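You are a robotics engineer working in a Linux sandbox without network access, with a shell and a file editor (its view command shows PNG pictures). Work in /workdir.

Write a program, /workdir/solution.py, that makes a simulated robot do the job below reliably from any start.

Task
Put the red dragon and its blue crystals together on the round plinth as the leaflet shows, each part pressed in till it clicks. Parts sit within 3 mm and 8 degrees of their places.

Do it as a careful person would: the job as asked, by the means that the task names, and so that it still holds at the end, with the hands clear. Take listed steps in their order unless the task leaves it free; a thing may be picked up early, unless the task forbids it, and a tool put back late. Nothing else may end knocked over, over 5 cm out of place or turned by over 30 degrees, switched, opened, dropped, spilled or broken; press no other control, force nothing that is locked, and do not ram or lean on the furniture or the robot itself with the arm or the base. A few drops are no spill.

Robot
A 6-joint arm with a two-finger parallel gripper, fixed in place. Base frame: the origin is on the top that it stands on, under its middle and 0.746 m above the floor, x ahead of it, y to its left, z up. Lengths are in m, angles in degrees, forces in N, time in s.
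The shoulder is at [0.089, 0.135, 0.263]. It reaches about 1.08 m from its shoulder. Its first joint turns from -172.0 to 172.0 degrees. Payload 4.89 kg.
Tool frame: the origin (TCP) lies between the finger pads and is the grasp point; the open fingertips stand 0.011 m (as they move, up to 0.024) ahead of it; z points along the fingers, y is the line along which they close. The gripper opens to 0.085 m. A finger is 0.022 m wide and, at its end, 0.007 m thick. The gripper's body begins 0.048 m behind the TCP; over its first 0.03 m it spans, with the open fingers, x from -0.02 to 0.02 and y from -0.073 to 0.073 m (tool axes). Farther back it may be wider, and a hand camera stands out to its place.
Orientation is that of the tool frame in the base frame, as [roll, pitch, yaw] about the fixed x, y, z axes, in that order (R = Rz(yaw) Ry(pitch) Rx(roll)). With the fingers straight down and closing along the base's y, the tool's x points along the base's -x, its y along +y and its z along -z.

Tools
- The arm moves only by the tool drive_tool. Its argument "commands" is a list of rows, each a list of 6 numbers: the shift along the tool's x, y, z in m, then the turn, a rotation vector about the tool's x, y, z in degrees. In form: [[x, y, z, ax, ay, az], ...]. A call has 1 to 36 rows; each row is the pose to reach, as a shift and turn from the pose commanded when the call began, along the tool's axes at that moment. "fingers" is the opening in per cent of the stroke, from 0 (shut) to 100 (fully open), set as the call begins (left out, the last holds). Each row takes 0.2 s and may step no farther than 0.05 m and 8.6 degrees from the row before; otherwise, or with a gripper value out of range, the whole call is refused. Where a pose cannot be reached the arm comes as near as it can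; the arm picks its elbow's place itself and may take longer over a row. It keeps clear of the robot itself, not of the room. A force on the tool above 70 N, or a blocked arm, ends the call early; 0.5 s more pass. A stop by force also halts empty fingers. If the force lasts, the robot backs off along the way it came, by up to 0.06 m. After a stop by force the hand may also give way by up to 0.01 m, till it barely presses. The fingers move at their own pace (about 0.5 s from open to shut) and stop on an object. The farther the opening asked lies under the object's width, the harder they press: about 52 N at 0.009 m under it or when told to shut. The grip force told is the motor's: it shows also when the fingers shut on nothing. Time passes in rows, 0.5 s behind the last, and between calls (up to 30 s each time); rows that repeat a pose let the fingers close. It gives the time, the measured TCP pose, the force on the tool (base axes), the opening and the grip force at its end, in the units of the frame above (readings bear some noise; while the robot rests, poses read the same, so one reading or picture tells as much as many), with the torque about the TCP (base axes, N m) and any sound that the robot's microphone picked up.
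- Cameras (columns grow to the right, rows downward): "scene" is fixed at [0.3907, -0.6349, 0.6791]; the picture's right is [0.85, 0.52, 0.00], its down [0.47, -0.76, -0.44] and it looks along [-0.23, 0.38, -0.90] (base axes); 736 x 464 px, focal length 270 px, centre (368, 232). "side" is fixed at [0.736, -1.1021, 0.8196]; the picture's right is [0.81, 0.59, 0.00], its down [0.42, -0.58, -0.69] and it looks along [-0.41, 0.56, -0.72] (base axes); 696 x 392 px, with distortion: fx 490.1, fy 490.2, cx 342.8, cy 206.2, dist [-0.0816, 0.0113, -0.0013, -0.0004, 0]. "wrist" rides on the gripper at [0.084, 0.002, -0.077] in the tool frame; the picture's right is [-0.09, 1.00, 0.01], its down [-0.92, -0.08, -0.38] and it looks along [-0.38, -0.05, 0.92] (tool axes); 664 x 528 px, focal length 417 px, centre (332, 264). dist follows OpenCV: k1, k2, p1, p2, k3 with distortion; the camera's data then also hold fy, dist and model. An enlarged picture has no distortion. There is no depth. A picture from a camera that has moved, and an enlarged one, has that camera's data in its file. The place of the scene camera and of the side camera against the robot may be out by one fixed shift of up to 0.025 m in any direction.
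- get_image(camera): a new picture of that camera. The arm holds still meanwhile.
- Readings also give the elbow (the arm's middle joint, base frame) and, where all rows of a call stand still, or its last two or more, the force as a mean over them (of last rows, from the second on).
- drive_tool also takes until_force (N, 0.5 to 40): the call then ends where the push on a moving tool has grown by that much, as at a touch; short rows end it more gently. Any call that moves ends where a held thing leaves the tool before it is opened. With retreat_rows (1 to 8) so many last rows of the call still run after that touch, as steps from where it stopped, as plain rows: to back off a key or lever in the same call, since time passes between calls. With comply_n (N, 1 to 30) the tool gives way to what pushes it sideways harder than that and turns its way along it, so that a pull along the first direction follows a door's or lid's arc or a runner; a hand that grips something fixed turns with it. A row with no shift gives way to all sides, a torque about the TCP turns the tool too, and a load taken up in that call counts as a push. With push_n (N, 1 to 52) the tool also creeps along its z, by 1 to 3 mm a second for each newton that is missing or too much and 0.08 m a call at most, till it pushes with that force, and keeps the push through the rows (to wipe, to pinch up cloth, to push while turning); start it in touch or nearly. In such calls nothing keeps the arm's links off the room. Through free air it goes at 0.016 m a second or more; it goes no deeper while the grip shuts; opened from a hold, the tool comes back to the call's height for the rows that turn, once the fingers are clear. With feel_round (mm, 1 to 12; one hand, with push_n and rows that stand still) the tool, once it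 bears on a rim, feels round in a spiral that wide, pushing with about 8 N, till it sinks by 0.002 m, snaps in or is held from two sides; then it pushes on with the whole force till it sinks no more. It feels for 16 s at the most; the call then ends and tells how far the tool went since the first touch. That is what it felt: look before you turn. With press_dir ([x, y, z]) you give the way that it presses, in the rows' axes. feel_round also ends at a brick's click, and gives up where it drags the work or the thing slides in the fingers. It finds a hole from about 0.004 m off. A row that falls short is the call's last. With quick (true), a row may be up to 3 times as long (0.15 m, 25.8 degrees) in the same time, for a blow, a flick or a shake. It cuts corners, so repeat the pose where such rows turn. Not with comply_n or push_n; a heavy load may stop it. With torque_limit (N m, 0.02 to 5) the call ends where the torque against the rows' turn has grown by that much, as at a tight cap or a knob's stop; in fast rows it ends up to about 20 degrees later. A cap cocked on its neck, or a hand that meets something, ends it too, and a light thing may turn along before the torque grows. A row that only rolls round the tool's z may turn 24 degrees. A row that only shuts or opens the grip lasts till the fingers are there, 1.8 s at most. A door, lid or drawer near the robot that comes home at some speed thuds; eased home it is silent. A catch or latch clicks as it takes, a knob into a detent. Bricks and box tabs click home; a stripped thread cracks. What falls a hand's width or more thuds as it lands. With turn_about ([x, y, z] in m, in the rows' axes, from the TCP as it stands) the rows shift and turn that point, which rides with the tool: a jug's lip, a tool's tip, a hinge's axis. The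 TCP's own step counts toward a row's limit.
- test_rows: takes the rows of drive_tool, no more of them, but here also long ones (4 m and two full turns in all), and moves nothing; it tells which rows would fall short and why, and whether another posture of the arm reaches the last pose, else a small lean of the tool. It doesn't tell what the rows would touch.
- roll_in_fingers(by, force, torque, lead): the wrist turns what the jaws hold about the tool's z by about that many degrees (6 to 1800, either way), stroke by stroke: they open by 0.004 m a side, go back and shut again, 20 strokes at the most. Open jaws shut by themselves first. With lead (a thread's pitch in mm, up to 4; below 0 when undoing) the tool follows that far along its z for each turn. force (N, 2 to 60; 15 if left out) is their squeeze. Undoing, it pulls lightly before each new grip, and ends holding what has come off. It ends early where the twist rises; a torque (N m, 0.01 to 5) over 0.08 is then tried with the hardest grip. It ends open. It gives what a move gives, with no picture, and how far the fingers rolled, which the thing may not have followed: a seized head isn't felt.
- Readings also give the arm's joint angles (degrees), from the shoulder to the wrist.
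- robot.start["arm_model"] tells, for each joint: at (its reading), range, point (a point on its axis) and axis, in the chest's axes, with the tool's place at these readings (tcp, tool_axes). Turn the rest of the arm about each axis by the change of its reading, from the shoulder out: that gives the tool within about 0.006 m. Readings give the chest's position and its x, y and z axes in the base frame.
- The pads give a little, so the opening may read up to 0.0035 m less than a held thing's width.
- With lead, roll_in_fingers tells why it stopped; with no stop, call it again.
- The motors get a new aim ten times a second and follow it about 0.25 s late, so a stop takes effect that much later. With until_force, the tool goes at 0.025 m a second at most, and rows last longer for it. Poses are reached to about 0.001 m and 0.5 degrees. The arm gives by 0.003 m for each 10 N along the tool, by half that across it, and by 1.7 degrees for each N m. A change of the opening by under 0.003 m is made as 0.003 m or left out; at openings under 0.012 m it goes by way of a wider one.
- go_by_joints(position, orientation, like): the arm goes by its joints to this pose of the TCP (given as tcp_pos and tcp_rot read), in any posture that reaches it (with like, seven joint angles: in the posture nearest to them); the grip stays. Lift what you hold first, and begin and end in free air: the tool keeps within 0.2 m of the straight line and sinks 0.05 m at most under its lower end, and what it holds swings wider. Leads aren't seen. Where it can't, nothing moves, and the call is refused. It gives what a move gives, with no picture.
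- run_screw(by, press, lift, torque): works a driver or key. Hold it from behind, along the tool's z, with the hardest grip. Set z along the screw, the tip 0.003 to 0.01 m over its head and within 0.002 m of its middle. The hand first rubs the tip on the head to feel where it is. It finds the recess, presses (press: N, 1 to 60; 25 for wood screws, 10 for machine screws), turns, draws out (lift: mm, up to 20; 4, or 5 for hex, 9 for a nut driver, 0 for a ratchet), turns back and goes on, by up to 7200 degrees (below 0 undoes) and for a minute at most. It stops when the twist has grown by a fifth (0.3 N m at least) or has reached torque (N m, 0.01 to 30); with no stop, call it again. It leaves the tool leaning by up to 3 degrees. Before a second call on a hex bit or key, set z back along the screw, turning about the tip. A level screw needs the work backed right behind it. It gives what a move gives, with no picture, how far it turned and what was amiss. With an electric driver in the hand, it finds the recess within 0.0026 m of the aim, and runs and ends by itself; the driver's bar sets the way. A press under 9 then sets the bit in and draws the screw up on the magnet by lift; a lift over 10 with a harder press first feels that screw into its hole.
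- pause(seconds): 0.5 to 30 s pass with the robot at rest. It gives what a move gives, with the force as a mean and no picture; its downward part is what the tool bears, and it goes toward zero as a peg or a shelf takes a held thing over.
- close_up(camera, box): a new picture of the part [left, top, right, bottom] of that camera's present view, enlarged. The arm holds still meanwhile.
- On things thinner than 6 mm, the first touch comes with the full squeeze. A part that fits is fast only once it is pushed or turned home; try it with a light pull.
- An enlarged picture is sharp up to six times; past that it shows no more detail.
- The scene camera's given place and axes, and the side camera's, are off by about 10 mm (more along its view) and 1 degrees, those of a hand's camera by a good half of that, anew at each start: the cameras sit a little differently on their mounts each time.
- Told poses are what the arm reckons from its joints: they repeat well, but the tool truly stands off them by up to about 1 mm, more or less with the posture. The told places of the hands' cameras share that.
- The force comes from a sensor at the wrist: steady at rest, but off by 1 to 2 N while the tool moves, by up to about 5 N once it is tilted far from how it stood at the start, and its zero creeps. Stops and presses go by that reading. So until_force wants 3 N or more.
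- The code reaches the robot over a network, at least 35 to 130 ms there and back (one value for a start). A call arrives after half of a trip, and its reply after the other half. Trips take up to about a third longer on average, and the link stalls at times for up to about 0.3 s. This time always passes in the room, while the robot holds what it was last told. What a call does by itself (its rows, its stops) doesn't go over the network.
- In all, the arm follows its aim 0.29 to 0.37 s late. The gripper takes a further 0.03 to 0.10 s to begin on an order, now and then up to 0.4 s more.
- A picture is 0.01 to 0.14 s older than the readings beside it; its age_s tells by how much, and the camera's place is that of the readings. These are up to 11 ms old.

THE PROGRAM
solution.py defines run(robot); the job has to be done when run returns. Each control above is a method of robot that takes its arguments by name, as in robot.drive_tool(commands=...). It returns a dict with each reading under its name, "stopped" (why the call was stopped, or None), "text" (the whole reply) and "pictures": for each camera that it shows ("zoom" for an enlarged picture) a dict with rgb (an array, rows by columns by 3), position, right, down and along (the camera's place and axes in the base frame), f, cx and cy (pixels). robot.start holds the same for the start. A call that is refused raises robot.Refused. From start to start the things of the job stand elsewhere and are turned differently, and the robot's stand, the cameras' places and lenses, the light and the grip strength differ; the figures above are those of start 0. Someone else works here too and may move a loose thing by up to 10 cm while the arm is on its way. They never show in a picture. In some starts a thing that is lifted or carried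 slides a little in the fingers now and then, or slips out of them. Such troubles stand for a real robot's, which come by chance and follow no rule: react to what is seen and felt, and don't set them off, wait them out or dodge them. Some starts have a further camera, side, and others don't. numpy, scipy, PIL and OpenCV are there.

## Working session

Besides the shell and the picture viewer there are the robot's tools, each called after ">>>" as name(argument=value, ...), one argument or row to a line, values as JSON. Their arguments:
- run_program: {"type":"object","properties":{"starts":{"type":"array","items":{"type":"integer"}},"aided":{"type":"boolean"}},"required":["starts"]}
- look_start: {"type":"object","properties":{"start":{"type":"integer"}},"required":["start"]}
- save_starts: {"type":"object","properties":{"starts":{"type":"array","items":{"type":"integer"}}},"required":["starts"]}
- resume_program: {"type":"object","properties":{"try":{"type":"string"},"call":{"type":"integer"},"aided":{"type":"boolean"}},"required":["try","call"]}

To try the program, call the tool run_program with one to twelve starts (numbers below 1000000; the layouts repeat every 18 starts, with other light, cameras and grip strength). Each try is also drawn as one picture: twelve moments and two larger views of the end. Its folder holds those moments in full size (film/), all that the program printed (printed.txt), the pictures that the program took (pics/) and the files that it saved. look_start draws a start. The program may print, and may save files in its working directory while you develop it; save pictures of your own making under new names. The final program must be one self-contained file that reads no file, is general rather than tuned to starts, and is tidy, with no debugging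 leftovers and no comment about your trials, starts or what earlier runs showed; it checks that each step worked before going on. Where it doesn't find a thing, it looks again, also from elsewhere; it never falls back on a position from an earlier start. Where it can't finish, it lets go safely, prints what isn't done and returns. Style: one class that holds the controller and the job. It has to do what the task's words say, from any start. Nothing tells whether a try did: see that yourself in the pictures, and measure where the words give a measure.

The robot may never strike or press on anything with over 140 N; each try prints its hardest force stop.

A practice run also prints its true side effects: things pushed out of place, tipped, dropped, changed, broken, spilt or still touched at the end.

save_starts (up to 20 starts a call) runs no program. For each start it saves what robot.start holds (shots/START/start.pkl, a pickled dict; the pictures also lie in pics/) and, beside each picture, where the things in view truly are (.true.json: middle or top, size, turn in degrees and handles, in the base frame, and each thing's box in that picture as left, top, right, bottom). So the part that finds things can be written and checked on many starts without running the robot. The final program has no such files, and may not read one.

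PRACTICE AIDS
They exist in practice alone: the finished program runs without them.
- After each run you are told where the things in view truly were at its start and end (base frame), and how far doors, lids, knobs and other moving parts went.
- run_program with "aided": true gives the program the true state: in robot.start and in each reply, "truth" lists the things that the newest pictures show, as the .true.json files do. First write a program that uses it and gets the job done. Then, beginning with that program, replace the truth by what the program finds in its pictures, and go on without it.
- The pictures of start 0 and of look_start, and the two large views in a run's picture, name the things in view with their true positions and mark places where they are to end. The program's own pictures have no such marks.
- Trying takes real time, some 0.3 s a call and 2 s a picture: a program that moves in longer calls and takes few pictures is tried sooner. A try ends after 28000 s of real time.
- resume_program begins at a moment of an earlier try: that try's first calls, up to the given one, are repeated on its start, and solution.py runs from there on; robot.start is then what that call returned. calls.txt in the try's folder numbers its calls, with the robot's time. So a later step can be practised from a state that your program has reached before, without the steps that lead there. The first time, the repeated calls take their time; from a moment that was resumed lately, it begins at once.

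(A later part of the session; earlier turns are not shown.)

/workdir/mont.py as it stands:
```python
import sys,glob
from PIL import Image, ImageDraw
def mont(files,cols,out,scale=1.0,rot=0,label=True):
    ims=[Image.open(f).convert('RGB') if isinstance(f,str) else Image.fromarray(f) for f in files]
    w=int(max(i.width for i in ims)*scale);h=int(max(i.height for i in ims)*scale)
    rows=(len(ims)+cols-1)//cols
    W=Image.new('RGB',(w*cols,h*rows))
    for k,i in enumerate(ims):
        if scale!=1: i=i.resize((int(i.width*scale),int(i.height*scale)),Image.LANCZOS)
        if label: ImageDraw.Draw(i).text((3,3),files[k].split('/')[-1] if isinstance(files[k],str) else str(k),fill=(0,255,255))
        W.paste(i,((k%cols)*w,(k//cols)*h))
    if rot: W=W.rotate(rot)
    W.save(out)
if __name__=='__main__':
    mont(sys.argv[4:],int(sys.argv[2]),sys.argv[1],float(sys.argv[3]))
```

```bash
cd /workdir && cat src/d_edges.py src/e_search.py
```

```text
# ---------------------------------------------------------------- fitting a mesh's edges to pictures

def redness(rgb):
    return np.log((rgb[..., 0] + 10.0) / (rgb[..., 1] + 10.0))


def blueness(rgb):
    return np.log((rgb[..., 2] + 10.0) / (rgb[..., 0] + 10.0))


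def sample(image, pixels):
    pixels = np.asarray(pixels, np.float32)
    return cv2.remap(image, pixels[..., 0], pixels[..., 1], cv2.INTER_LINEAR, borderMode=cv2.BORDER_REPLICATE)


def visible_edges(view, mesh, T, most=700):
    """Points on the edges that the mesh shows in a view, with the outward normal in the picture."""
    shown, near = render(view, mesh, T)
    patch = np.where(shown < 0, -1, mesh.patches[shown])
    inner, outer = [], []
    for step in np.eye(2, dtype=int):
        jump = abs(np.roll(near, -step, (0, 1)) - near)
        jump -= np.roll(jump, step, (0, 1)) + np.roll(jump, -step, (0, 1))
        differs = (patch != np.roll(patch, -step, (0, 1))) | (jump > 4 * MM * near * near)
        at = np.argwhere(differs[6:-6, 6:-6]) + 6
        mine = (near[tuple(at.T)] >= near[tuple((at + step).T)])[:, None]
        inner.append(np.where(mine, at, at + step))
        outer.append(np.where(mine, at + step, at))
    inner, outer = np.concatenate(inner), np.concatenate(outer)
    chosen = np.random.default_rng(0).permutation(len(inner))[:2 * most]
    inner, outer = inner[chosen], outer[chosen]
    within, beyond, depth = patch[tuple(inner.T)], patch[tuple(outer.T)], 1 / near[tuple(inner.T)]
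    window = np.argwhere(np.ones((7, 7))) - 3
    window = window[length(window) < 3.7]
    around = tuple((inner[:, None] + window).transpose(2, 0, 1))
    farther = near[around] < (1 / depth + near[tuple(outer.T)])[:, None] / 2
    inside = (patch[around] == within[:, None]) & ~(farther & (within == beyond)[:, None])
    outside = (patch[around] == beyond[:, None]) & ~inside
    normal = (outside * 1.0 - inside) @ window
    colour = np.c_[mesh.colours[within], np.where(beyond < 0, NOTHING, mesh.colours[beyond])]
    keep = (length(normal) > 42) & ((unit(normal) * (outer - inner)).sum(1) > 0.7) & (colour != VAGUE).all(1)
    keep &= ~(view.cover[around] * (depth[:, None] - 2 * MM) > 1).any(1)
    points = view.pose[:3, 3] + rays(view, (inner + outer)[:, ::-1] / 2) * depth[:, None]
    faces = np.c_[shown[tuple(inner.T)], shown[tuple(outer.T)]]
    return Record(points=moved(np.linalg.inv(T), points)[keep], normals=unit(normal)[keep, ::-1], colours=colour[keep],
                  faces=faces[keep], pixel=np.median(np.r_[depth, 0.3]) / view.f)


def match_edges(view, edges, pixels, reach):
    """Where the picture has each edge, searched along its normal, and how sure that is (0 to 1)."""
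    half = int(reach) + 5
    steps = np.arange(-half, half + 1)
    line = pixels[:, None] + edges.normals[:, None] * steps[:, None]
    along = (edges.normals[:, ::-1] * [1, -1])[:, None]
    profile = sum(sample(view.rgb, line + along * k) for k in (-1.5, 0, 1.5)) / 3
    slope = length(ndimage.gaussian_filter1d(profile, 1.0, 1, order=1))

    def fall(feature):
        return -5 * ndimage.gaussian_filter1d(feature, 2.0, 1, order=1)

    score = slope / (slope + 5)
    for colour, feature in ((RED, redness(profile) / 0.2), (BLUE, blueness(profile) / 0.3),
                            (HOLE, -np.log(profile.sum(2) + 20) / 0.1)):
        side = (edges.colours == colour) @ [1, -1]
        if colour == RED:
            side = side * ~np.isin(edges.colours, (SKIN, HOLE)).any(1)
        score *= np.where(side[:, None] == 0, 1, np.clip(fall(feature) * side[:, None], 0.03, 1))
    peak = (slope >= np.roll(slope, 1, 1)) & (slope > np.roll(slope, -1, 1)) & (abs(steps) <= reach + 1)
    best = (score * peak / (1 + (steps / reach) ** 2)).argmax(1).clip(1, 2 * half - 1)
    row = np.arange(len(best))
    a, b, c = (slope[row, best + k] for k in (-1, 0, 1))
    offset = steps[best] + np.clip(0.5 * (c - a) / np.maximum(2 * b - a - c, 1e-6), -1, 1)
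    return pixels + edges.normals * offset[:, None], np.clip((score * peak)[row, best] * 2.2 - 0.3, 0, 1)


def fit_edges(views, mesh, placed, doubt, reaches):
    """Refine the unknowns x of placed(x, k), the mesh's transform into the axes of view k.

    doubt holds each unknown's standard deviation about zero, reaches the search widths in mm.
    Returns x, its covariance and, for each view, the share of edges that are where they should be."""
    x, prior = np.zeros(len(doubt)), np.diag(1.0 / np.square(doubt))
    for stage, reach in enumerate(reaches):
        if stage % 2 == 0:
            edges = [visible_edges(view, mesh, view.pose @ placed(x, k)) for k, view in enumerate(views)]
        terms = []
        for k, (view, edge) in enumerate(zip(views, edges)):
            if len(edge.points) < 20:
                continue
            pixels = np.array([to_pixels(view, moved(placed(x + d, k), edge.points))
                               for d in np.eye(len(x) + 1, len(x), -1) * 1e-3])
            width = max(2.5, reach * MM / edge.pixel)
            found, sure = match_edges(view, edge, pixels[0], width)
            terms.append((((pixels[1:] - pixels[0]) * edge.normals).sum(2).T / 1e-3,
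                          ((found - pixels[0]) * edge.normals).sum(1), sure, np.full(len(sure), width),
                          np.full(len(sure), max(1.0, 0.3 * MM / edge.pixel))))
        if not terms:
            return x, np.diag(np.square(doubt)), 0.0
        slopes, misses, sure, width, close = map(np.concatenate, zip(*terms))
        step = np.zeros(len(x))
        for softness in (0.6, 0.4, 0.25, 0.25):
            weight = 0.1 * sure / (1 + ((misses - slopes @ step) / (softness * width)) ** 2) / close ** 2
            normal = slopes.T @ (slopes * weight[:, None]) + prior
            step = np.linalg.solve(normal, slopes.T @ (weight * misses) - prior @ x)
        x = x + step
    return x, np.linalg.inv(normal), np.mean((sure > 0.15) & (abs(misses - slopes @ step) < close))


def refine(views, shape, T, reaches=(3, 2, 1.2, 0.8, 0.5), doubt=(10, 10, 10, 20, 20, 20)):
    """The pose near T at which a shape's edges fit the views best."""
    cameras = [inverse(view.pose) for view in views]
    x, covariance, share = fit_edges(
        views, shape.mesh,
        lambda x, k: shift(np.r_[x[6 + 2 * k:][:2], 0] * MM) @ cameras[k] @ nudged(T, x, shape.middle),
        np.r_[doubt, np.repeat([view.doubt for view in views], 2)], reaches)
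    return Record(pose=nudged(T, x, shape.middle), share=share, doubt=np.sqrt(covariance.diagonal()[:6]))
# ---------------------------------------------------------------- finding a part by its colours

SIGHTS = directions(240)


def soft(x):
    return np.clip(0.5 + 0.5 * x, 0, 1)


def colour_maps(view):
    """How red, how blue and how pale each pixel is, against the picture's usual colour."""
    rgb = cv2.GaussianBlur(view.rgb, (0, 0), 0.7)
    yellow = np.log((rgb[..., 1] + 10) / (rgb[..., 2] + 10))
    red = redness(rgb) - 0.25 * yellow
    tint = np.hypot(redness(rgb), yellow)
    usual = np.clip(np.percentile(red[::4, ::4], 40), 0.15, 0.4)
    pale = soft((0.7 * np.clip(np.median(tint[::4, ::4]), 0.3, 0.6) - tint) / 0.08) * soft((rgb[..., 1] - 60) / 20)
    blue = soft((blueness(rgb) - 0.35) / 0.12)
    return soft((red - usual - 0.3) / 0.1), blue, pale * (1 - blue)


def evidence(view):
    """For each colour of the models, how much each pixel speaks for or against it."""
    red, blue, pale = colour_maps(view)
    votes = np.zeros((VAGUE + 1,) + red.shape, np.float32)
    votes[RED], votes[BLUE], votes[SKIN] = 2 * red - 1, 2 * blue - 1, 0.7 * red - 0.2
    votes[GREY] = votes[IVORY] = 0.4 * pale - 0.2 - 0.8 * (red + blue)
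    votes[YELLOW] = 0.2 - 0.8 * red - 0.5 * pale
    return votes


def shape_of(solids, scale):
    """A part's mesh, with points that stand for what shows of it from each of SIGHTS."""
    mesh = mesh_of(solids, scale)
    middle = (mesh.points.min(0) + mesh.points.max(0)) / 2
    radius = length(mesh.points - middle).max()
    points, colours, areas = [], [], []
    for sight in SIGHTS:
        right = unit(np.cross(sight, UP))
        view = Record(pose=pose(np.c_[right, np.cross(sight, right), sight], middle - 0.3 * sight),
                      f=31 * 0.3 / radius, centre=np.array([32, 32]), rgb=np.empty((65, 65)))
        shown, near = render(view, mesh, np.eye(4))
        at = np.argwhere(shown >= 0)
        areas.append(len(at) * (radius / 31) ** 2)
        at = at[np.sort(np.arange(160) * 0.618034 % 1 * len(at)).astype(int)]
        points.append(view.pose[:3, 3] + rays(view, at[:, ::-1]) / near[tuple(at.T)][:, None])
        colours.append(mesh.colours[mesh.patches[shown[tuple(at.T)]]])
    points, colours = np.array(points), np.array(colours)
    heart = points[np.isin(colours, (RED, BLUE, SKIN))].mean(0)
    return Record(mesh=mesh, middle=middle, radius=radius, heart=heart, points=(points - heart).astype(np.float32),
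                  colours=colours, areas=np.array(areas))


def vote_map(view, centre, radius):
    """A view's evidence around a place, at about 0.7 mm a pixel, sharp and blurred."""
    seen = moved(inverse(view.pose), centre)
    votes = evidence(view)
    votes *= np.where(view.cover > 0, np.where(votes > 0, 0, view.cover * seen[2] < 1), 1)
    gain = min(1.0, max(seen[2], 0.05) / view.f / (0.7 * MM))
    sharp = np.pad([cv2.resize(v, None, fx=gain, fy=gain, interpolation=cv2.INTER_AREA) for v in votes],
                   ((0, 0), (1, 1), (1, 1)))
    blur = 0.08 * radius * view.f * gain / max(seen[2], 0.05)
    blurred = np.pad([cv2.GaussianBlur(v[1:-1, 1:-1], (0, 0), blur) for v in sharp], ((0, 0), (1, 1), (1, 1)))
    return Record(pose=view.pose, f=view.f * gain, centre=(view.centre + 0.5) * gain + 0.5, depth=seen[2],
                  votes=(blurred, sharp))


def vote(maps, shape, axes, hearts, sharp=True):
    """For many poses, the area that agrees with the pictures less the area that doesn't, in mm^2."""
    total = 0
    for view in maps:
        turned = (view.pose[:3, :3].T @ axes).astype(np.float32)
        seen = moved(inverse(view.pose), hearts).astype(np.float32)
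        sight = (np.einsum("nij,ni->nj", turned, seen) @ SIGHTS.T).argmax(1)
        pixels = to_pixels(view, shape.points[sight] @ turned.transpose(0, 2, 1) + seen[:, None])
        votes = view.votes[sharp]
        u, v = (np.clip(pixels[..., k] + 0.5, 0, votes.shape[2 - k] - 1).astype(int) for k in (0, 1))
        total = total + votes[shape.colours[sight], v, u].mean(1) * shape.areas[sight] * (view.depth / seen[:, 2]) ** 2
    return total / len(maps) / MM ** 2


def guesses(maps, shape, centre, scatter, turns=None, freedom=(1, 1, 1), count=10):
    """The best distinct poses of a shape around a place, found by random climbs from many turns."""
    rng = np.random.default_rng(1)
    turns = Rotation.random(1200, rng) if turns is None else turns
    hearts = centre + rng.normal(size=(len(turns), 3)) * scatter
    for keep, rounds, stride, sharp in ((1200, 7, 1.0, False), (300, 25, 0.6, False), (80, 50, 0.25, True)):
        score = vote(maps, shape, turns.as_matrix(), hearts, sharp)
        best = np.argsort(-score)[:keep]
        turns, hearts, score = turns[best], hearts[best], score[best]
        for _ in range(rounds):
            step = rng.normal(size=(2, len(score), 3)) * rng.random((2, len(score), 1)) * stride
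            tried = Rotation.from_rotvec(step[0] * freedom * 0.3) * turns, hearts + step[1] * 0.15 * shape.radius
            new = vote(maps, shape, tried[0].as_matrix(), tried[1], sharp)
            new[length(tried[1] - centre) > 3 * scatter + 0.4 * shape.radius] = -np.inf
            better = (new > score)[:, None]
            turns = Rotation.from_quat(np.where(better, tried[0].as_quat(), turns.as_quat()))
            hearts, score = np.where(better, tried[1], hearts), np.maximum(new, score)
    found = []
    for k in np.argsort(-score):
        T = pose(turns[k].as_matrix(), hearts[k]) @ shift(-shape.heart)
        if len(found) < count and all(apart(T, other.pose)[1] > 20 for other in found):
            found.append(Record(pose=T, score=score[k]))
    return found


def search(views, shape, centre, scatter, **limits):
    """The pose of a shape near a place, with no guess of how it is turned."""
    maps = [vote_map(view, centre, shape.radius) for view in views]
    best = None
    for guess in guesses(maps, shape, centre, scatter, **limits):
        fit = refine(views, shape, guess.pose, (3, 2, 2, 1.2, 0.8, 0.5))
        if best is None or fit.share > best.share:
            best = fit
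        if best.share > 0.8:
            break
    return best
```

```bash
cd /workdir && cat src/f_calibrate.py src/g_arm.py dev/core.py
```

```text
# ---------------------------------------------------------------- the hand camera's true seat

def level_grid(centre, half, step):
    """A square of points on the level of centre; its columns run along x, its rows along y."""
    along = np.arange(-half, half, step)
    return np.stack(np.meshgrid(along, along, [0.0]), -1)[:, :, 0] + centre


def within(view, pixels, border=0):
    return ((pixels >= border) & (pixels < np.array(view.rgb.shape[1::-1]) - 1 - border)).all(-1)


def features(view, centre):
    """Corners and blobs of the picture as seen from straight above: their places, pixels and descriptors."""
    half, step = 0.13, 0.4 * MM
    pixels = project(view, level_grid(centre, half, step))
    grey = sample(view.rgb, pixels).mean(2).astype(np.uint8)
    usable = within(view, pixels, 8) & (sample(view.cover, pixels) == 0)
    found, descriptors = cv2.SIFT_create(1500, contrastThreshold=0.008, enable_precise_upscale=True).detectAndCompute(
        grey, usable.astype(np.uint8))
    places = np.array([[k.pt[0] * step - half, k.pt[1] * step - half, 0] for k in found]).reshape(-1, 3) + centre
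    return Record(places=places, pixels=project(view, places), descriptors=descriptors)


def camera_error(views, centre):
    """The step (mm, degrees) from the told camera pose to the true one, which makes matched rays meet.

    Also returns the points where they meet."""
    found = [features(view, centre) for view in views]
    pairs, lines = [], []
    for i, a in enumerate(found):
        for j, b in enumerate(found[:i]):
            if min(len(a.places), len(b.places)) < 2:
                continue
            for best, second in cv2.BFMatcher().knnMatch(a.descriptors, b.descriptors, k=2):
                m, n = best.queryIdx, best.trainIdx
                if best.distance < 0.75 * second.distance and length(a.places[m] - b.places[n]) < 0.045:
                    pairs.append((i, j))
                    lines.append([np.r_[(seen - views[k].centre) / views[k].f, 1]
                                  for k, seen in ((i, a.pixels[m]), (j, b.pixels[n]))])
    if len(pairs) < 40:
        return np.zeros(6), np.zeros((0, 3))
    pairs, lines = np.array(pairs), np.array(lines)

    def meet(x):
        cameras = np.array([nudged(view.told, x[:6] + np.r_[x[6 + 3 * k:][:3], 0, 0, 0])
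                            for k, view in enumerate(views)])[pairs]
        ray = np.einsum("nkij,nkj->nki", cameras[..., :3, :3], lines)
        base, across = cameras[:, 1, :3, 3] - cameras[:, 0, :3, 3], np.cross(ray[:, 0], ray[:, 1])
        depth = (np.cross(base, ray[:, 1]) * across).sum(1) / (across ** 2).sum(1)
        return (base * unit(across)).sum(1) / MM, cameras[:, 0, :3, 3] + ray[:, 0] * depth[:, None]

    doubt = np.r_[4, 4, 6, 0.6, 0.6, 0.6, np.full(3 * len(views), 0.15)]
    x = np.zeros(len(doubt))
    for softness in (8, 4, 2, 1, 0.5, 0.3, 0.3, 0.3):
        miss = meet(x)[0]
        slopes = np.array([meet(x + d)[0] - miss for d in np.eye(len(x)) * 1e-3]).T / 1e-3
        weight = 1 / (1 + (miss / softness) ** 2) ** 2 / 0.3 ** 2
        x -= np.linalg.solve(slopes.T @ (slopes * weight[:, None]) + np.diag(doubt ** -2),
                             slopes.T @ (weight * miss) + x / doubt ** 2)
    miss, points = meet(x)
    camera_error.x = x  #DEV
    return x[:6], points[abs(miss) < 0.4]
# ---------------------------------------------------------------- the arm and the hand

SHOULDER = np.array([0.06, 0.0, 0.263])
UPPER_ARM, FOREARM, WRIST_ASIDE, WRIST_LINK, HAND = 0.425, 0.392, 0.134, 0.1, 0.2419


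def joints_at(T):
    """Joint angles for tool poses, with the elbow up; NaN where the arm doesn't reach."""
    wrist = T[..., :3, 3] - HAND * T[..., :3, 2] - SHOULDER
    with np.errstate(invalid="ignore"):
        pan = np.arctan2(wrist[..., 1], wrist[..., 0]) - np.arcsin(WRIST_ASIDE / length(wrist[..., :2]))
        out = np.stack([np.cos(pan), np.sin(pan), 0 * pan], -1)
        aside = np.cross(UP, out)
        link = unit(np.cross(T[..., :3, 2], aside))
        wrist = wrist - WRIST_LINK * link
        far, high = (wrist * out).sum(-1), wrist[..., 2]
        elbow = np.arccos((far ** 2 + high ** 2 - UPPER_ARM ** 2 - FOREARM ** 2) / (2 * UPPER_ARM * FOREARM))
    lift = np.arctan2(far, high) - np.arctan2(FOREARM * np.sin(elbow), UPPER_ARM + FOREARM * np.cos(elbow))
    return np.degrees(np.stack([
        pan, lift, elbow, lift + elbow + np.arctan2(link[..., 2], (link * out).sum(-1)),
        np.radians(angle(T[..., :3, 2], aside)),
        np.arctan2((link * T[..., :3, 1]).sum(-1), -(link * T[..., :3, 0]).sum(-1))], -1))


def joint_room(joints):
    """Degrees left before a joint ends or the arm meets itself or its stand's pole; negative beyond that."""
    pan, lift, elbow, pitch, swing, roll = np.moveaxis(joints, -1, 0)
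    return np.nan_to_num(np.min([
        pan + 106 + np.clip(lift - 36, 0, 30), 115 - pan, lift + 10, 100 - lift, elbow - 12, 153 - elbow,
        pitch + 20, 262 - pitch, swing - 22, 142 - swing, np.maximum(110 - swing, 105 - abs(pitch - 120)),
        171 - abs(roll)], 0), nan=-90)


def arm_at(joints):
    """Tool poses for joint angles, and the corners of the arm from the shoulder to the flange."""
    pan, lift, elbow, pitch, swing, roll = np.radians(np.moveaxis(joints, -1, 0))[..., None]
    out = np.concatenate([np.cos(pan), np.sin(pan), 0 * pan], -1)
    aside = np.cross(UP, out)
    link = out * np.cos(pitch - lift - elbow) + UP * np.sin(pitch - lift - elbow)
    z = aside * np.cos(swing) + np.cross(aside, link) * np.sin(swing)
    y = link * np.sin(roll) - np.cross(z, link) * np.cos(roll)
    bend = SHOULDER + UPPER_ARM * (out * np.sin(lift) + UP * np.cos(lift))
    wrist = bend + FOREARM * (out * np.sin(lift + elbow) + UP * np.cos(lift + elbow))
    middle = wrist + WRIST_ASIDE * aside + WRIST_LINK * link
    T = np.zeros(pan.shape[:-1] + (4, 4)) + np.eye(4)
    T[..., :3, :] = np.stack([np.cross(y, z), y, z, middle + HAND * z], -1)
    return T, np.stack([SHOULDER + WRIST_ASIDE * aside, bend + WRIST_ASIDE * aside, bend, wrist,
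                        wrist + WRIST_ASIDE * aside, middle, middle + 0.07 * z], -2)


def fingertip(gap):
    """How far the fingertips stand ahead of the TCP at an opening."""
    return np.sqrt(0.0575 ** 2 - (gap / 2 - 0.0057) ** 2) - 0.033


def hand_solids(gap):
    """Pads, finger links, palm, camera and the box opposite it, with x as the line along which the fingers close."""
    x, z = gap / 2 / MM, fingertip(gap) / MM
    far = np.hypot(x - 5.1, z + 32.5)
    swing = np.arctan2(z + 32.5, x - 5.1) - np.arccos((far ** 2 + 31.8 ** 2 - 48 ** 2) / (2 * far * 31.8))
    knee = [30.6 + 31.8 * np.cos(swing), 0, -88 + 31.8 * np.sin(swing)]
    return [("block", BLACK, BOTH, [[x + 3.75, 0, z - 37.5, 3.75, 11], [x + 3.75, 0, z, 3.75, 11]]),
            ("block", BLACK, BOTH, [[x + 22, 0, z - 56, 8, 7.5], [x + 13, 0, z - 45, 12, 7.5],
                                    [x + 9, 0, z - 32, 5, 7.5], [x + 8, 0, z - 6, 3.5, 7.5]]),
            ("bar", BLACK, BOTH, [[13.2, 0, -77.5, 6, 19.5], [x * 1.08 + 7, 0, z - 40.5, 5.5, 19.5]]),
            ("bar", BLACK, BOTH, [knee + [8, 13.5], [x + 24.5, 0, z - 47, 6, 13.5]]),
            ("bar", BLACK, BOTH, [[30.6, 0, -83.5, 7, 7], knee + [7, 13]]),
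            ("block", BLACK, ONE, [[0, 0, -100, 42, 30], [0, 0, -78, 40, 20], [0, 0, -63, 20, 16]]),
            ("disc", BLACK, ONE, [[0, 0, -190, 44], [0, 0, -140, 40], [0, 0, -90, 38]]),
            ("bar", BLACK, ONE, [[0, -101, -126, 16, 16], [0, -83, -80, 16, 16]]),
            ("bar", BLACK, ONE, [[0, -35, -138, 10, 7], [0, -88, -108, 10, 7]]),
            ("block", BLACK, ONE, [[0, 46, -135, 22, 15], [0, 46, -88, 22, 15]])]


def hand_mesh(gap, pieces=slice(None)):
    mesh = mesh_of(hand_solids(gap)[pieces])
    mesh.points = moved(turn(90 * UP), mesh.points)
    return mesh
import os; os.environ["OMP_NUM_THREADS"]=os.environ["OPENBLAS_NUM_THREADS"]="1"
import glob,sys,pickle,time,os
ONE,BOTH=(1,),(1,-1)
NOTHING, RED, GREY, IVORY, YELLOW, BLUE, SKIN, HOLE, BLACK, WOOD, VAGUE = range(11)
for _f in sorted(glob.glob('/workdir/src/[a-y]_*.py')): exec(compile(open(_f).read(),_f,'exec'))
np.set_printoptions(precision=4,suppress=True,linewidth=200)
def mkview(p,fix=np.eye(4)):
    U,_,V=np.linalg.svd(np.stack([p['right'],p['down'],p['along']],1))
    told=pose(U@V,p['position'])
    return Record(doubt=0.3,rgb=p['rgb'].astype(np.float32),told=told,pose=told@fix,f=p['f'],centre=np.array([p['cx'],p['cy']])-0.5,cover=np.zeros(p['rgb'].shape[:2],np.float32),tag=p.get('tag'),tool=p.get('tool'),gap=p.get('gap'),camera=p.get('camera'))
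def overlay(view,items,up=1,crop=None):
    im=cv2.resize(view.rgb.clip(0,255).astype(np.uint8),None,fx=up,fy=up,interpolation=cv2.INTER_CUBIC)
    allp=[]
    for mesh,T in items:
        e=visible_edges(view,mesh,T,5000); u=(project(view,moved(T,e.points))+0.5)*up-0.5; allp.append(u)
        u=np.round(u).astype(int); im[u[:,1].clip(0,im.shape[0]-1),u[:,0].clip(0,im.shape[1]-1)]=(0,255,255)
    if crop:
        u=np.concatenate(allp) if sum(map(len,allp)) else np.array([[0,0],im.shape[1::-1]]); c=(u.min(0)+u.max(0))/2; h=(u.max(0)-u.min(0)).max()/2*1.15+5
        M=np.array([[crop/2/h,0,crop/2-c[0]*crop/2/h],[0,crop/2/h,crop/2-c[1]*crop/2/h]])
        im=cv2.warpAffine(cv2.resize(view.rgb.clip(0,255).astype(np.uint8),None,fx=up,fy=up),M,(crop,crop),flags=cv2.INTER_CUBIC)
        u=np.round(u@M[:,:2].T+M[:,2]).astype(int).clip(0,crop-1); im[u[:,1],u[:,0]]=(0,255,255)
    return im
sys.path.insert(0,'/workdir')
from mont import mont
def loadpic(f):
    import json
    from PIL import Image
    j=json.load(open(f[:-4]+'.json')); j['rgb']=np.array(Image.open(f).convert('RGB')); return j
```

```bash
cd /workdir && cat dev/spec.py dev/data.py dev/base.py dev/exp.py solution.py
```

```text
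from core import *
ONE,BOTH=(1,),(1,-1)
class Par:
    def __init__(s): s.v={}; s.init={}; s.used=[]
    def __call__(s,n,x):
        if n not in s.v: s.v[n]=float(x)
        s.init[n]=float(x); s.used.append(n); return s.v[n]
    def f(s,n,rows): return [[s(f'{n}.{i}.{j}',x) if type(x) is float else (x[0] if type(x) is tuple else x) for j,x in enumerate(r)] for i,r in enumerate(rows)]
def peg(p):
    h=p('peg.h',3.75);L=p('peg.L',9.6);c=p('peg.c',1.5);t=p('peg.t',2.4)
    return ('block',GREY,ONE,[[0,0,-L,t,t],[0,0,c-L,h,h],[0,0,0,h,h]])
def hole(x,y,z,hx,hy): return [[x,y,z-0.5,hx,hy],[x,y,z+0.02,hx,hy]]
def spec(n,p):
    if n=='plinth':
        z=p('pl.z',27);a=p('pl.a',48.8);b=p('pl.b',61.5);r=p('pl.r',85.5);h=p('pl.h',16);c=p('pl.c',0.8)
        return [('disc',BLACK,ONE,[[0,0,0,89],[0,0,p('pl.h1',4),89],[0,0,p('pl.h2',8),r],[0,0,h,r]]),
          ('block',GREY,ONE,[[0,0,h,a,b],[0,0,z,a,b]]),
          ('block',HOLE,ONE,hole(0,p('pl.by',8),z,p('pl.bx',27.9),p('pl.bh',41.8))),
          ('block',HOLE,ONE,hole(p('pl.cx',35),p('pl.cy',-48.8),z,p('pl.ch',11.1),p('pl.ch',11.1))),
          ('block',VAGUE,BOTH,[[60,0,h,11.5,55],[58,0,z+1.5,10,53]]),
          ('block',VAGUE,ONE,[[0,71,h,38,8],[0,71,z-2,36,6]]),('block',VAGUE,ONE,[[0,-71,h,38,8],[0,-71,z-2,36,6]])]
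    if n=='crystal':
        h=p('cr.hh',10.8);r=p('cr.r',5.5);d=p('cr.d',5.5);d1=p('cr.d1',7);d2=p('cr.d2',7.8);r2=p('cr.r2',3);z1=p('cr.z1',30);z2=p('cr.z2',35)
        side=lambda x,y:[[x*d,y*d,17,r2],[x*d1,y*d1,z1,r2],[x*d2,y*d2,z2,0.1]]
        return [('block',GREY,ONE,[[0,0,0,h-1.6,h-1.6],[0,0,1.6,h,h],[0,0,p('cr.H',17.9)-1.6,h,h],[0,0,p('cr.H',17.9),h-1.6,h-1.6]]),
          ('cone',BLUE,ONE,[[0,0,17,r],[0,0,p('cr.z3',42),r],[0,0,p('cr.z4',50),0.1]]),
          ('cone',BLUE,BOTH,side(1,0)),('cone',BLUE,ONE,side(0,1)),('cone',BLUE,ONE,side(0,-1))]
    if n=='neck':
        y=p('ne.y',-6);z=p('ne.z',46);hh=p('hole.h',4)
        return [peg(p),('stack',RED,ONE,p.f('ne.s',[[0,0,0,12.],[0,-0.5,(z*.25,),11.],[0,-3.,(z*.5,),10.3],[0,-5.5,(z*.75,),9.8],[0,(y,),(z,),9.5]])),
          ('block',HOLE,ONE,hole(0,y,z,hh,hh))]+\
          [('ball',YELLOW,ONE,p.f(f'ne.p{k}',[[0,-7.5-k*1.4,13.6+8.2*k,(p('ne.rx',7),),(p('ne.ry',3.5),),(p('ne.rz',4),)]])) for k in range(4)]+\
          [('cone',IVORY,ONE,p.f(f'ne.k{k}',[[0,9.5-1.6*k,8.+7.8*k,(p('ne.kr',1.9),)],[0,14.5-1.6*k,10.+7.8*k,(0.2,)]])) for k in range(5)]
    if n=='head':
        return [peg(p),('stack',RED,ONE,p.f('he.c',[[0,0,0,8.8],[0,0.,10,8.8]])),('ball',RED,ONE,p.f('he.b',[[0,-3.5,14.,10.5,13.,10.5]])),
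          ('tube',RED,ONE,p.f('he.s',[[0,-8,16.,8.,8.],[0,-25,15.,6.5,6.5],[0,-41.,13.6,4.6,4.6]])),('ball',RED,ONE,p.f('he.n',[[0,-41.,13.6,4.6,3.8,4.2]])),
          ('tube',YELLOW,ONE,p.f('he.j',[[0,-7,6.5,5.5,4.],[0,-22,5.,4.8,3.5],[0,-37.,3.7,3.8,2.8]])),
          ('tube',IVORY,BOTH,p.f('he.h',[[5.,1.,21.5,3.2],[7.,10.,26.,2.4],[10.,18.3,38.,0.4]])),
          ('cone',IVORY,BOTH,p.f('he.k',[[9.,3.4,12.2,1.7],[11.2,10.6,13.5,(0.2,)]])),
          ('ball',YELLOW,BOTH,p.f('he.e',[[8.3,-14.2,18.5,2.1,2.1,2.1]])),('ball',RED,BOTH,p.f('he.w',[[6.8,-13.6,21.3,2.7,4.6,1.6]]))]+\
          [('cone',IVORY,BOTH,p.f(f'he.t{k}',[[4.2,y,10.5,1.],[4.4,y,6.7,(0.2,)]])) for k,y in enumerate([-39.4,-35.3,-29.7,-23.7])]
    if n=='tail':
        return [peg(p),('stack',RED,ONE,p.f('ta.c',[[0,0,0,9.5],[0.5,1.,14.,8.5]])),
          ('tube',RED,ONE,p.f('ta.s',[[1.,1.5,13.,8.8],[3.,8.,22.5,8.],[4.,20.,26.,7.],[6.,35.,26.,6.],[12.,50.,26.5,5.],[23.,60.,30.,4.],[34.,63.,39.,3.],[38.8,60.,51.,2.]])),
          ('cone',IVORY,ONE,p.f('ta.u',[[38.,62.5,56.,(0.5,),(0.5,)],[39.,61.5,61.,5.,2.5],[40.,58.,75.,(0.1,),(0.1,)]]))]+\
          [('cone',IVORY,ONE,p.f(f'ta.q{k}',[[x,y-1,z-3.5,(p('ta.qr',1.9),)],[x,y+1,z+3,(0.3,)]])) for k,(x,y,z) in enumerate([[1.6,9.2,30.5],[2.2,18.8,32.5],[3.4,29.6,32.2],[6.4,40.6,31.],[11.7,50.6,30.9]])]
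    if n in('wing','wing2'):
        K=[12.9,0.3,66.5];tips=np.array([[64,3.6,97.6],[105.3,8.5,68],[97.7,11.2,26.6],[55.6,7.8,8.9],[7,2,13]])
        mid=[[76,5.8,77.5],[88,8.6,46.],[68,8.4,25.5],[29,4.5,19.5]]
        out=[peg(p),('stack',RED,ONE,p.f('wi.c',[[0,0,0,8.8],[0.5,0.,9.,8.]])),('tube',RED,ONE,p.f('wi.a',[[0.5,0.,7,7.3],[4.5,0.,37,6.8],[12.9,0.3,66,5.8]])),
          ('ball',RED,ONE,p.f('wi.k',[K+[7.,7.,7.]])),('cone',IVORY,ONE,p.f('wi.w',[[12.,0.,71,2.],[10.9,-1.3,79.,(0.2,)]]))]
        kk=out[3][3][0][:3]; ring=[kk]
        for k in range(5):
            t=p.f(f'wi.t{k}',[list(map(float,tips[k]))])[0]; ring.append(t)
            if k<4:
                m=(np.array(kk)+t)/2+[p(f'wi.m{k}{j}',[0,0,2][j]) for j in range(3)]
                out.append(('tube',RED,ONE,[kk+[p(f'wi.r{k}0',3)],list(m)+[p(f'wi.r{k}1',2.3)],t+[p(f'wi.r{k}2',1)]]))
                a,b,c=tips[k],np.array(mid[k]),tips[k+1]
                ring+=p.f(f'wi.e{k}',[list(map(float,a*(1-u)*(1-2*u)+4*u*(1-u)*b+c*u*(2*u-1))) for u in (0.25,0.5,0.75)])
        out.append(('sheet',SKIN,ONE,ring))
        return [(a,b,(-1,) if n=='wing' else ONE,d) for a,b,c,d in out]
    if n=='body':
        a=p('bo.A',29.5);b=p('bo.B',44.2);hh=p('hole.h',4)
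        ny,nz,wx,wy,wz,ty,tz=p('bo.ny',-29.1),p('bo.nz',73),p('bo.wx',14),p('bo.wy',-1.9),p('bo.wz',68.6),p('bo.ty',34.5),p('bo.tz',58.6)
        return [('block',GREY,ONE,[[0,0,0,a-1.6,b-1.6],[0,0,1.6,a,b],[0,0,p('bo.Z',9.5),a,b]]),
          ('tube',RED,ONE,p.f('bo.t',[[0,-45.,46.,7.,7.],[0,-38,45.,14.,14.],[0,-20,45.5,18.,18.],[0,2,43.,17.,17.],[0,24,41.,15.5,15.5],[0,40,39.,11.,11.],[0,47.,38.,6.,6.]])),
          ('stack',RED,ONE,p.f('bo.n',[[0,-28.,50,13.],[0,(ny,),(nz,),11.8]])),('stack',RED,BOTH,p.f('bo.w',[[9.,-1.9,46,8.8],[12.,-1.9,58,8.8],[(wx,),(wy,),(wz,),8.2]])),
          ('stack',RED,ONE,p.f('bo.s',[[0,34.5,43,10.],[0,(ty,),(tz,),9.2]])),
          ('block',HOLE,ONE,hole(0,ny,nz,hh,hh)),('block',HOLE,BOTH,hole(wx,wy,wz,hh,hh)),('block',HOLE,ONE,hole(0,ty,tz,hh,hh)),
          ('tube',RED,BOTH,p.f('bo.f',[[14.,-24.,44.,8.5],[18.,-17.5,32.,7.],[19.5,-20.,20.,5.5],[20.,-27.,12.,4.5]])),
          ('tube',RED,BOTH,p.f('bo.h',[[13.,31.,35.,10.],[18.,17.,29.,8.],[20.,15.,20.,6.],[20.5,25.,12.,4.5]])),
          ('ball',RED,BOTH,p.f('bo.p',[[20.,-29.5,12.,5.5,7.,3.3]])),('ball',RED,BOTH,p.f('bo.q',[[20.5,24.,12.,5.5,7.,3.3]])),
          ('cone',IVORY,ONE,p.f('bo.k1',[[0,11.,58.,2.],[0,13.,63.5,(0.2,)]])),('cone',IVORY,ONE,p.f('bo.k2',[[0,17.5,57.,2.],[0,20.,63.5,(0.2,)]]))]+\
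          [('ball',YELLOW,ONE,p.f(f'bo.y{k}',[[0,y,z,10.,4.,3.]])) for k,(y,z) in enumerate([(-45.,42.),(-39.5,36.),(-29.,30.),(-5.,27.5),(5.,27.5)])]
def load():
    p=Par()
    if os.path.exists('/workdir/dev/par.pkl'): p.v=pickle.load(open('/workdir/dev/par.pkl','rb'))
    return p
def store(p,keys):
    q=load(); q.v.update({k:p.v[k] for k in keys}); pickle.dump(q.v,open('/workdir/dev/par.pkl','wb'))
def shape_jac(mesh,e,dV):
    def bary(f):
        t=mesh.points[mesh.faces[f]]; n=unit(np.cross(t[:,1]-t[:,0],t[:,2]-t[:,0]))
        s=np.linalg.solve(np.stack([t[:,1]-t[:,0],t[:,2]-t[:,0],n],2),(e.points-t[:,0])[...,None])[...,0]
        w=np.c_[1-s[:,0]-s[:,1],s[:,:2]].clip(0,1); w/=w.sum(1,keepdims=True)
        return np.einsum('nk,nkdp->ndp',w,dV[mesh.faces[f]]),n,abs(s[:,2])
    A,nA,_=bary(e.faces[:,0]); B,nB,dB=bary(np.where(e.faces[:,1]<0,e.faces[:,0],e.faces[:,1]))
    t=np.cross(nA,nB); c=(e.faces[:,1]>=0)&(dB<0.3*MM)&(length(t)>0.25)&(e.colours!=HOLE).all(1)
    if c.any():
        M=np.stack([nA,nB,unit(t)],1)[c]; r=np.stack([np.einsum('nd,ndp->np',nA[c],A[c]),np.einsum('nd,ndp->np',nB[c],B[c]),0*A[c][:,0]],1)
        A[c]=np.linalg.solve(M,r)
    return A
def fit(n,p,insts,reaches,free=lambda k:True,cal=False,scale_sd=1e-6,off_sd=0.5,sd=3.0,damp=1.0):
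    """insts: Record(views,T,scale,fix)"""
    p.used=[]; spec(n,p); keys=[k for k in dict.fromkeys(p.used) if free(k)]; K=len(keys)
    for I in insts:
        for v in I.views:
            if not hasattr(v,'off'): v.off=np.zeros(2)
        if not hasattr(I,'s0'): I.s0=I.scale
    for reach in reaches:
        mesh=mesh_of(spec(n,p)); dV=np.zeros(mesh.points.shape+(K,))
        for j,k in enumerate(keys):
            p.v[k]+=1e-5; dV[...,j]=(mesh_of(spec(n,p)).points-mesh.points)/1e-5; p.v[k]-=1e-5
        N=K+sum(13+2*len(I.views) for I in insts); H=np.zeros((N,N)); g=np.zeros(N); o=K; stats=[]
        H[range(K),range(K)]+=1/sd**2+damp/reach**2*30; g[:K]+=[(p.init[k]-p.v[k])/sd**2 for k in keys]
        for I in insts:
            I.o=o; m=Record(**vars(mesh)); m.points=mesh.points*I.scale
            pr=np.r_[[1e-2]*6,1/(scale_sd*100)**2,(1/np.array([5,5,5,.6,.6,.6])**2 if cal else [1e9]*6)]
            if n=='plinth': pr[3:5]=1e9
            H[range(o,o+13),range(o,o+13)]+=pr; g[o+6]+=(I.s0/I.scale-1)*100*pr[6]
            if cal: g[o+7:o+13]-=I.fix*pr[7:]
            st=[]
            for vi,v in enumerate(I.views):
                oo=o+13+2*vi; H[[oo,oo+1],[oo,oo+1]]+=1/off_sd**2; g[oo:oo+2]-=v.off/off_sd**2
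                v.pose=nudged(v.told,I.fix+np.r_[v.off,0,0,0,0]); e=visible_edges(v,m,I.T,1500)
                if len(e.points)<10: continue
                u=project(v,moved(I.T,e.points)); rp=max(2.5,reach*MM/e.pixel); tgt,w=match_edges(v,e,u,rp); r=((tgt-u)*e.normals).sum(1)
                def f(x):
                    vv=Record(f=v.f,centre=v.centre,pose=nudged(v.told,I.fix+x[7:13]+np.r_[v.off+x[13:],0,0,0,0]))
                    return (project(vv,moved(nudged(I.T,x[:6]),e.points*(1+x[6]/100)))*e.normals).sum(1)
                J=np.stack([(f(d*1e-3)-f(d*0))/1e-3 for d in np.eye(15)],1)
                G=np.stack([((project(v,moved(I.T,e.points+d*1e-6))-u)*e.normals).sum(1)/1e-6 for d in np.eye(3)],1)
                J=np.c_[np.einsum('nd,ndp->np',G,shape_jac(m,e,dV*I.scale)),J] if K else J
                W=w/(1+(r/(0.25*rp))**2)*0.2; idx=np.r_[0:K,o:o+13,oo,oo+1]
                H[np.ix_(idx,idx)]+=J.T@(J*W[:,None]); g[idx]+=J.T@(W*r); st.append([np.median(abs(r[w>0.3]))*e.pixel*1000 if (w>0.3).any() else 1,np.mean((w>0.2)&(abs(r)<1.5))])
            I.stat=np.mean(st,0); o+=13+2*len(I.views)
        x=np.linalg.solve(H,g)
        for j,k in enumerate(keys): p.v[k]+=x[j]
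        for I in insts:
            o=I.o; I.T=nudged(I.T,x[o:o+6]); I.scale*=1+x[o+6]/100; I.fix=I.fix+x[o+7:o+13]
            for vi,v in enumerate(I.views): v.off=v.off+x[o+13+2*vi:][:2]; v.pose=nudged(v.told,I.fix+np.r_[v.off,0,0,0,0])
    print(n,'median mm, inliers',np.mean([I.stat for I in insts],0))
    return keys
from spec import *
import functools
S6=[1, 2, 3, 5, 6, 7, 8, 9, 11, 12, 15, 16]; S7=[4,10,13,14,17,18]; STARTS=S7+S6
def folder(s): return f'/workdir/runs/{"006" if s in S6 else "007" if s in S7 else "005"}_start{s}'
@functools.lru_cache(2)
def pics(s): return pickle.load(open(folder(s)+'/pics.pkl','rb'))
def tru(s): return pickle.load(open(folder(s or 18)+'/truth.pkl','rb'))
def db(): return pickle.load(open('/workdir/dev/db.pkl','rb')) if os.path.exists('/workdir/dev/db.pkl') else {}
def savedb(new):
    D=db(); D.update(new); pickle.dump(D,open('/workdir/dev/db.pkl','wb'))
def getviews(s,tags,D=None):
    D=D or db(); fix,sc,wb=D.get((s,'cal'),(np.zeros(6),1,np.ones(3)))
    V=[mkview(p,nudged(np.eye(4),fix)) for p in pics(s) if p['tag'] in tags]
    for v in V: v.rgb*=wb.astype(np.float32)
    return V
import numpy as np, pickle, time
from scipy.spatial.transform import Rotation as Rot
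np.set_printoptions(precision=4,suppress=True,linewidth=200)
def unit(v):
    v=np.asarray(v,float); return v/np.linalg.norm(v,axis=-1,keepdims=True)
def pose(R=None,p=(0,0,0)):
    T=np.eye(4)
    if R is not None: T[:3,:3]=R
    T[:3,3]=p; return T
def rot(v): return Rot.from_rotvec(v,degrees=True).as_matrix()
def rotvec(R): return Rot.from_matrix(R[:3,:3]).as_rotvec(degrees=True)
def inv(T): return pose(T[:3,:3].T,-T[:3,:3].T@T[:3,3])
def app(T,X): return np.asarray(X)@T[:3,:3].T+T[:3,3]
def cam_pose(p):
    U,_,V=np.linalg.svd(np.stack([p['right'],p['down'],p['along']],1))
    return pose(U@V,p['position'])
LIM=np.array([[-170,170],[-95,112],[2,164],[-66,273],[-170,170],[-175,175]],float)
def ik(T):
    z=T[:3,2]; w=T[:3,3]-0.2419*z-np.array([0.06,0,0.263])
    r=np.hypot(w[0],w[1])
    if r<0.14: return None
    q1=np.arctan2(w[1],w[0])-np.arcsin(0.134/r)
    e=np.array([np.cos(q1),np.sin(q1),0]); n=np.array([-e[1],e[0],0])
    q5=np.arccos(np.clip(z@n,-1,1))
    o=unit(np.cross(z,n))
    w1=w-0.1*o; a,b=w1@e,w1[2]
    c=(a*a+b*b-0.425**2-0.392**2)/(2*0.425*0.392)
    if abs(c)>1: return None
    q3=np.arccos(c); q2=np.arctan2(a,b)-np.arctan2(0.392*np.sin(q3),0.425+0.392*c)
    q4=q2+q3+np.arctan2(o[2],o@e)
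    q6=np.arctan2(o@T[:3,1],-o@T[:3,0])
    return np.degrees([q1,q2,q3,q4,q5,q6])
class Dev:
    def __init__(s,robot):
        s.robot=robot; s.take(robot.start); s.cam=inv(s.T)@cam_pose(robot.start['pictures']['wrist']); s.f=robot.start['pictures']['wrist']['f']; s.pics=[]; s.cmd=s.T.copy()
    def take(s,r):
        s.r=r; s.T=pose(Rot.from_euler('xyz',r['tcp_rot'],degrees=True).as_matrix(),r['tcp_pos']); s.q=np.array(r['joint angles'])[[0,1,3,4,5,6]]; return r
    def drive(s,Ts,**kw):
        I=inv(s.cmd); rows=[list(map(float,np.r_[(I@T)[:3,3],rotvec(I@T)])) for T in Ts]
        r=s.take(s.robot.drive_tool(commands=rows,**kw)); s.aim=Ts[-1]; s.cmd=s.T.copy()
        for l in r['text'].split('\n'):
            if l.split(':')[0] not in ('t','mean force','tcp_pos','tcp_rot','wrist_force','moment','finger_gap','gripper_force','joint angles','elbow','chest position','chest axes',"joints allow a turn about the tool's z of"): print('  >',l,s.q if 'reach' in l else '')
        return r
    def say(s,tag='',text=False):
        r=s.r; print(tag,'t%.1f'%r['t'],'p',(s.T[:3,3]*1000).round(1),'err',((s.T-s.aim)[:3,3]*1000).round(1),rotvec(s.T@inv(s.aim)).round(1),'F',r['wrist_force'],'gap',r['finger_gap'],r['gripper_force'],r['stopped'] or '',r.get('sound',''),r['text'] if text else '')
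    def line(s,T,step=0.03,turn=7,hold=0,**kw):
        A=s.cmd; d=T[:3,3]-A[:3,3]; v=rotvec(inv(A)@T)
        n=int(max(np.linalg.norm(d)/step,np.linalg.norm(v)/turn))+1
        Ts=[pose(A[:3,:3]@rot(v*k/n),A[:3,3]+d*k/n) for k in range(1,n+1)]+[T]*hold
        for i in range(0,len(Ts),20):
            r=s.drive(Ts[i:i+20],**kw)
            if r['stopped']: break
        return r
    def joints(s,T):
        q=ik(T)
        s.cmd=T.copy()
        return s.take(s.robot.go_by_joints(position=list(map(float,T[:3,3])),orientation=list(map(float,Rot.from_matrix(T[:3,:3]).as_euler('xyz',degrees=True))),like=list(map(float,np.insert(q,2,0)))))
    def zoom(s,c,rad,tag='',camera='wrist'):
        p0=s.robot.start['pictures'][camera]; H,W=p0['rgb'].shape[:2]
        C=s.T@s.cam if camera=='wrist' else cam_pose(p0)
        x=app(inv(C),c); u=x[:2]/x[2]*p0['f']+[p0['cx'],p0['cy']]; h=np.clip(rad*p0['f']/x[2],H/12,H/2); w=h*W/H
        u=np.clip(u,[w,h],[W-w,H-h])
        p=s.robot.close_up(camera=camera,box=[int(round(b)) for b in (u[0]-w,u[1]-h,u[0]+w,u[1]+h)])['pictures']['zoom']
        p=dict(p,tag=tag,tool=s.T.copy(),camera=camera,gap=s.r['finger_gap'],q=s.q.copy()); s.pics.append(p); return p
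    def shot(s,tag='',camera='wrist'):
        r=s.robot.get_image(camera=camera); s.truth=r.get('truth')
        p=dict(r['pictures'][camera],tag=tag,tool=s.T.copy(),camera=camera,gap=s.r['finger_gap'],q=s.q.copy()); s.pics.append(p); return p
    def view_pose(s,c,az,lean,dist):
        R=rot([0,0,az])@rot([0,lean,0])@np.diag([1.,-1,-1])
        C=pose(R)@s.cam
        return pose(R,np.asarray(c)-dist*C[:3,2]-C[:3,3])
    def save(s,name='pics.pkl'):
        pickle.dump(s.pics,open(name,'wb'))
def truth(start):
    import json,os
    seen={}
    for c in ['scene','side','wrist']:
        for t in json.load(open(f'/workdir/shots/{start%18}/pics/000_{c}.true.json'))['things']:
            seen[(t['name'],tuple(t['centre']))]=t
    out={}
    for k,t in seen.items():
        n=t['name'].replace('dragon ','').replace(' cluster','')
        out[n+'2' if n in out else n]=t
    return out
from data import *
import base
class X(base.Dev):
    def __init__(s,robot):
        if 'wrist' not in robot.start.get('pictures',{}): robot.start['pictures']={c:robot.get_image(camera=c)['pictures'][c] for c in ('wrist','scene')}
        super().__init__(robot)
    def rows(s,Ts,**kw):
        for i in range(0,len(Ts),24): r=s.drive(list(Ts[i:i+24]),**kw)
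        return r
    def go(s,T,**kw):
        a,b=joints_at(s.T),joints_at(T); assert joint_room(b)>-3,b
        for n in range(2,200):
            Ts=arm_at(np.linspace(a,b,n))[0]; d=np.array([apart(A,B) for A,B in zip(Ts,Ts[1:])]).max(0)
            if d[0]<0.04 and d[1]<7.5: break
        s.rows(Ts[1:],**kw); s.line(T)
    def grip(s,gap): return s.drive([s.T]*2,fingers=float(np.clip(gap/0.085*100,0,100)))
    def up(s,dz,**kw): return s.line(shift(UP*dz)@s.T,**kw)
    def over(s,T,z=0.2,**kw):
        if s.T[2,3]<z: s.up(z-s.T[2,3])
        s.go(shift(UP*(z-T[2,3]))@T,**kw)
def grasp(tip,z,y,width):
    z=unit(z); y=unit(y-z*(z@np.array(y))); return pose(np.c_[np.cross(y,z),y,z],np.array(tip)-z*fingertip(width))
def ok(T):
    return joint_room(joints_at(T))>0
FLIP=turn(180*UP)
class Y(X):
    def __init__(s,robot,st):
        super().__init__(robot); s.D=db(); s.st=st; fix,s.sc,s.wb=s.D[st,'cal']; s.fix=nudged(np.eye(4),fix); s.p=load(); s.P=s.D[st,'plinth']; s.sh={}; s.ims=[]
    def shape(s,n):
        if n not in s.sh: s.sh[n]=shape_of(spec(n,s.p),s.sc)
        return s.sh[n]
    def view(s,c,rad,tag=''):
        v=mkview(s.zoom(c,rad,tag),s.fix); v.rgb*=s.wb.astype(np.float32); v.tool=v.told@inverse(s.cam)
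        v.cover=render(v,hand_mesh(v.gap,slice(5)),v.tool)[1].astype(np.float32); return v
    def look(s,n,c,T=None,q6s=(-100,0,100)):
        sh=s.shape(n); V=[]; c=np.array(c)
        for q6 in q6s:
            az=heading(c-[0.06,0,0])-14+180-q6; W=s.view_pose(c,az,10,0.26)
            if ok(W): s.go(W); V.append(s.view(c,sh.radius+0.01,n))
        r=search(V,sh,c,0.004) if T is None else refine(V,sh,T); print(n,len(V),r.share); s.ims.append(overlay(V[0],[(sh.mesh,r.pose)],crop=400)); return r.pose
    def inhand(s,n,G):
        sh=s.shape(n); T=s.T@inverse(G); v=s.view(moved(T,sh.middle),sh.radius+0.005,n+'-hand'); r=refine([v],sh,T,doubt=(2,2,2,4,4,4))
        E=inverse(T)@r.pose; print('hand',n,round(r.share,2),(E[:3,3]*1000).round(1),turn_of(E).round(1),r.doubt.round(2)); s.ims.append(overlay(v,[(sh.mesh,r.pose)],crop=400)); return inverse(r.pose)@s.T
    def step(s,v,n=1,**kw):
        return s.drive([shift(np.array(v)*MM*k/n)@s.T for k in range(1,n+1)],**kw)
    def best(s,G,*Ts): return max((G,G@FLIP),key=lambda g:min(joint_room(joints_at(T@g)) for T in Ts))
    def done(s): s.save(); mont(s.ims,4,'/workdir/v/a.png')
    def rel(s,tag,A,B):
        E=inverse(A)@B; print(tag,(E[:3,3]*1000/s.sc).round(1),turn_of(E).round(1))
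import sys; sys.path.insert(0,'/workdir/dev')
from exp import *
def run(robot):
    d=Y(robot,18); sc=d.sc; P=d.P; d.grip(0.085)
    for n,c,S,G,op in [('crystal',[0.139,-0.476,0.042],[37.73,-51.33,27.5],grasp([0,0,0.011],[0,0,-1],[1,0,0],0.021),0.04),('body',[0.32,-0.569,0.031],[0,8.42,27.5],grasp([0,-0.0021,0.056],[0,0,-1],[1,0,0],0.043),0.06)]:
        C=d.look(n,c); S=P@shift(np.array(S)*MM*sc); d.rel('found',S,C); G=d.best(G,C,S)
        d.over(C@G,fingers=op/0.00085); d.line(shift(UP*0.02)@C@G); d.line(C@G,step=0.005,until_force=5); d.grip(0); d.say('grip'); d.up(0.12); G=d.inhand(n,G)
        d.over(S@G); d.line(shift(UP*0.02)@S@G); d.line(shift(UP*0.002)@S@G); d.say('above')
        for k in range(30):
            d.step([0,0,-1]); print(k,(moved(inverse(S),(d.T@inverse(G))[:3,3])*1000).round(1),d.r['wrist_force'])
            if d.r['wrist_force'][2]>45: break
        d.inhand(n,G); d.grip(op); d.say('open'); d.up(0.1,fingers=100); d.rel('seat',S,d.look(n,moved(S,d.shape(n).middle),S@shift([0,0,-0.008])))
    d.done()
```

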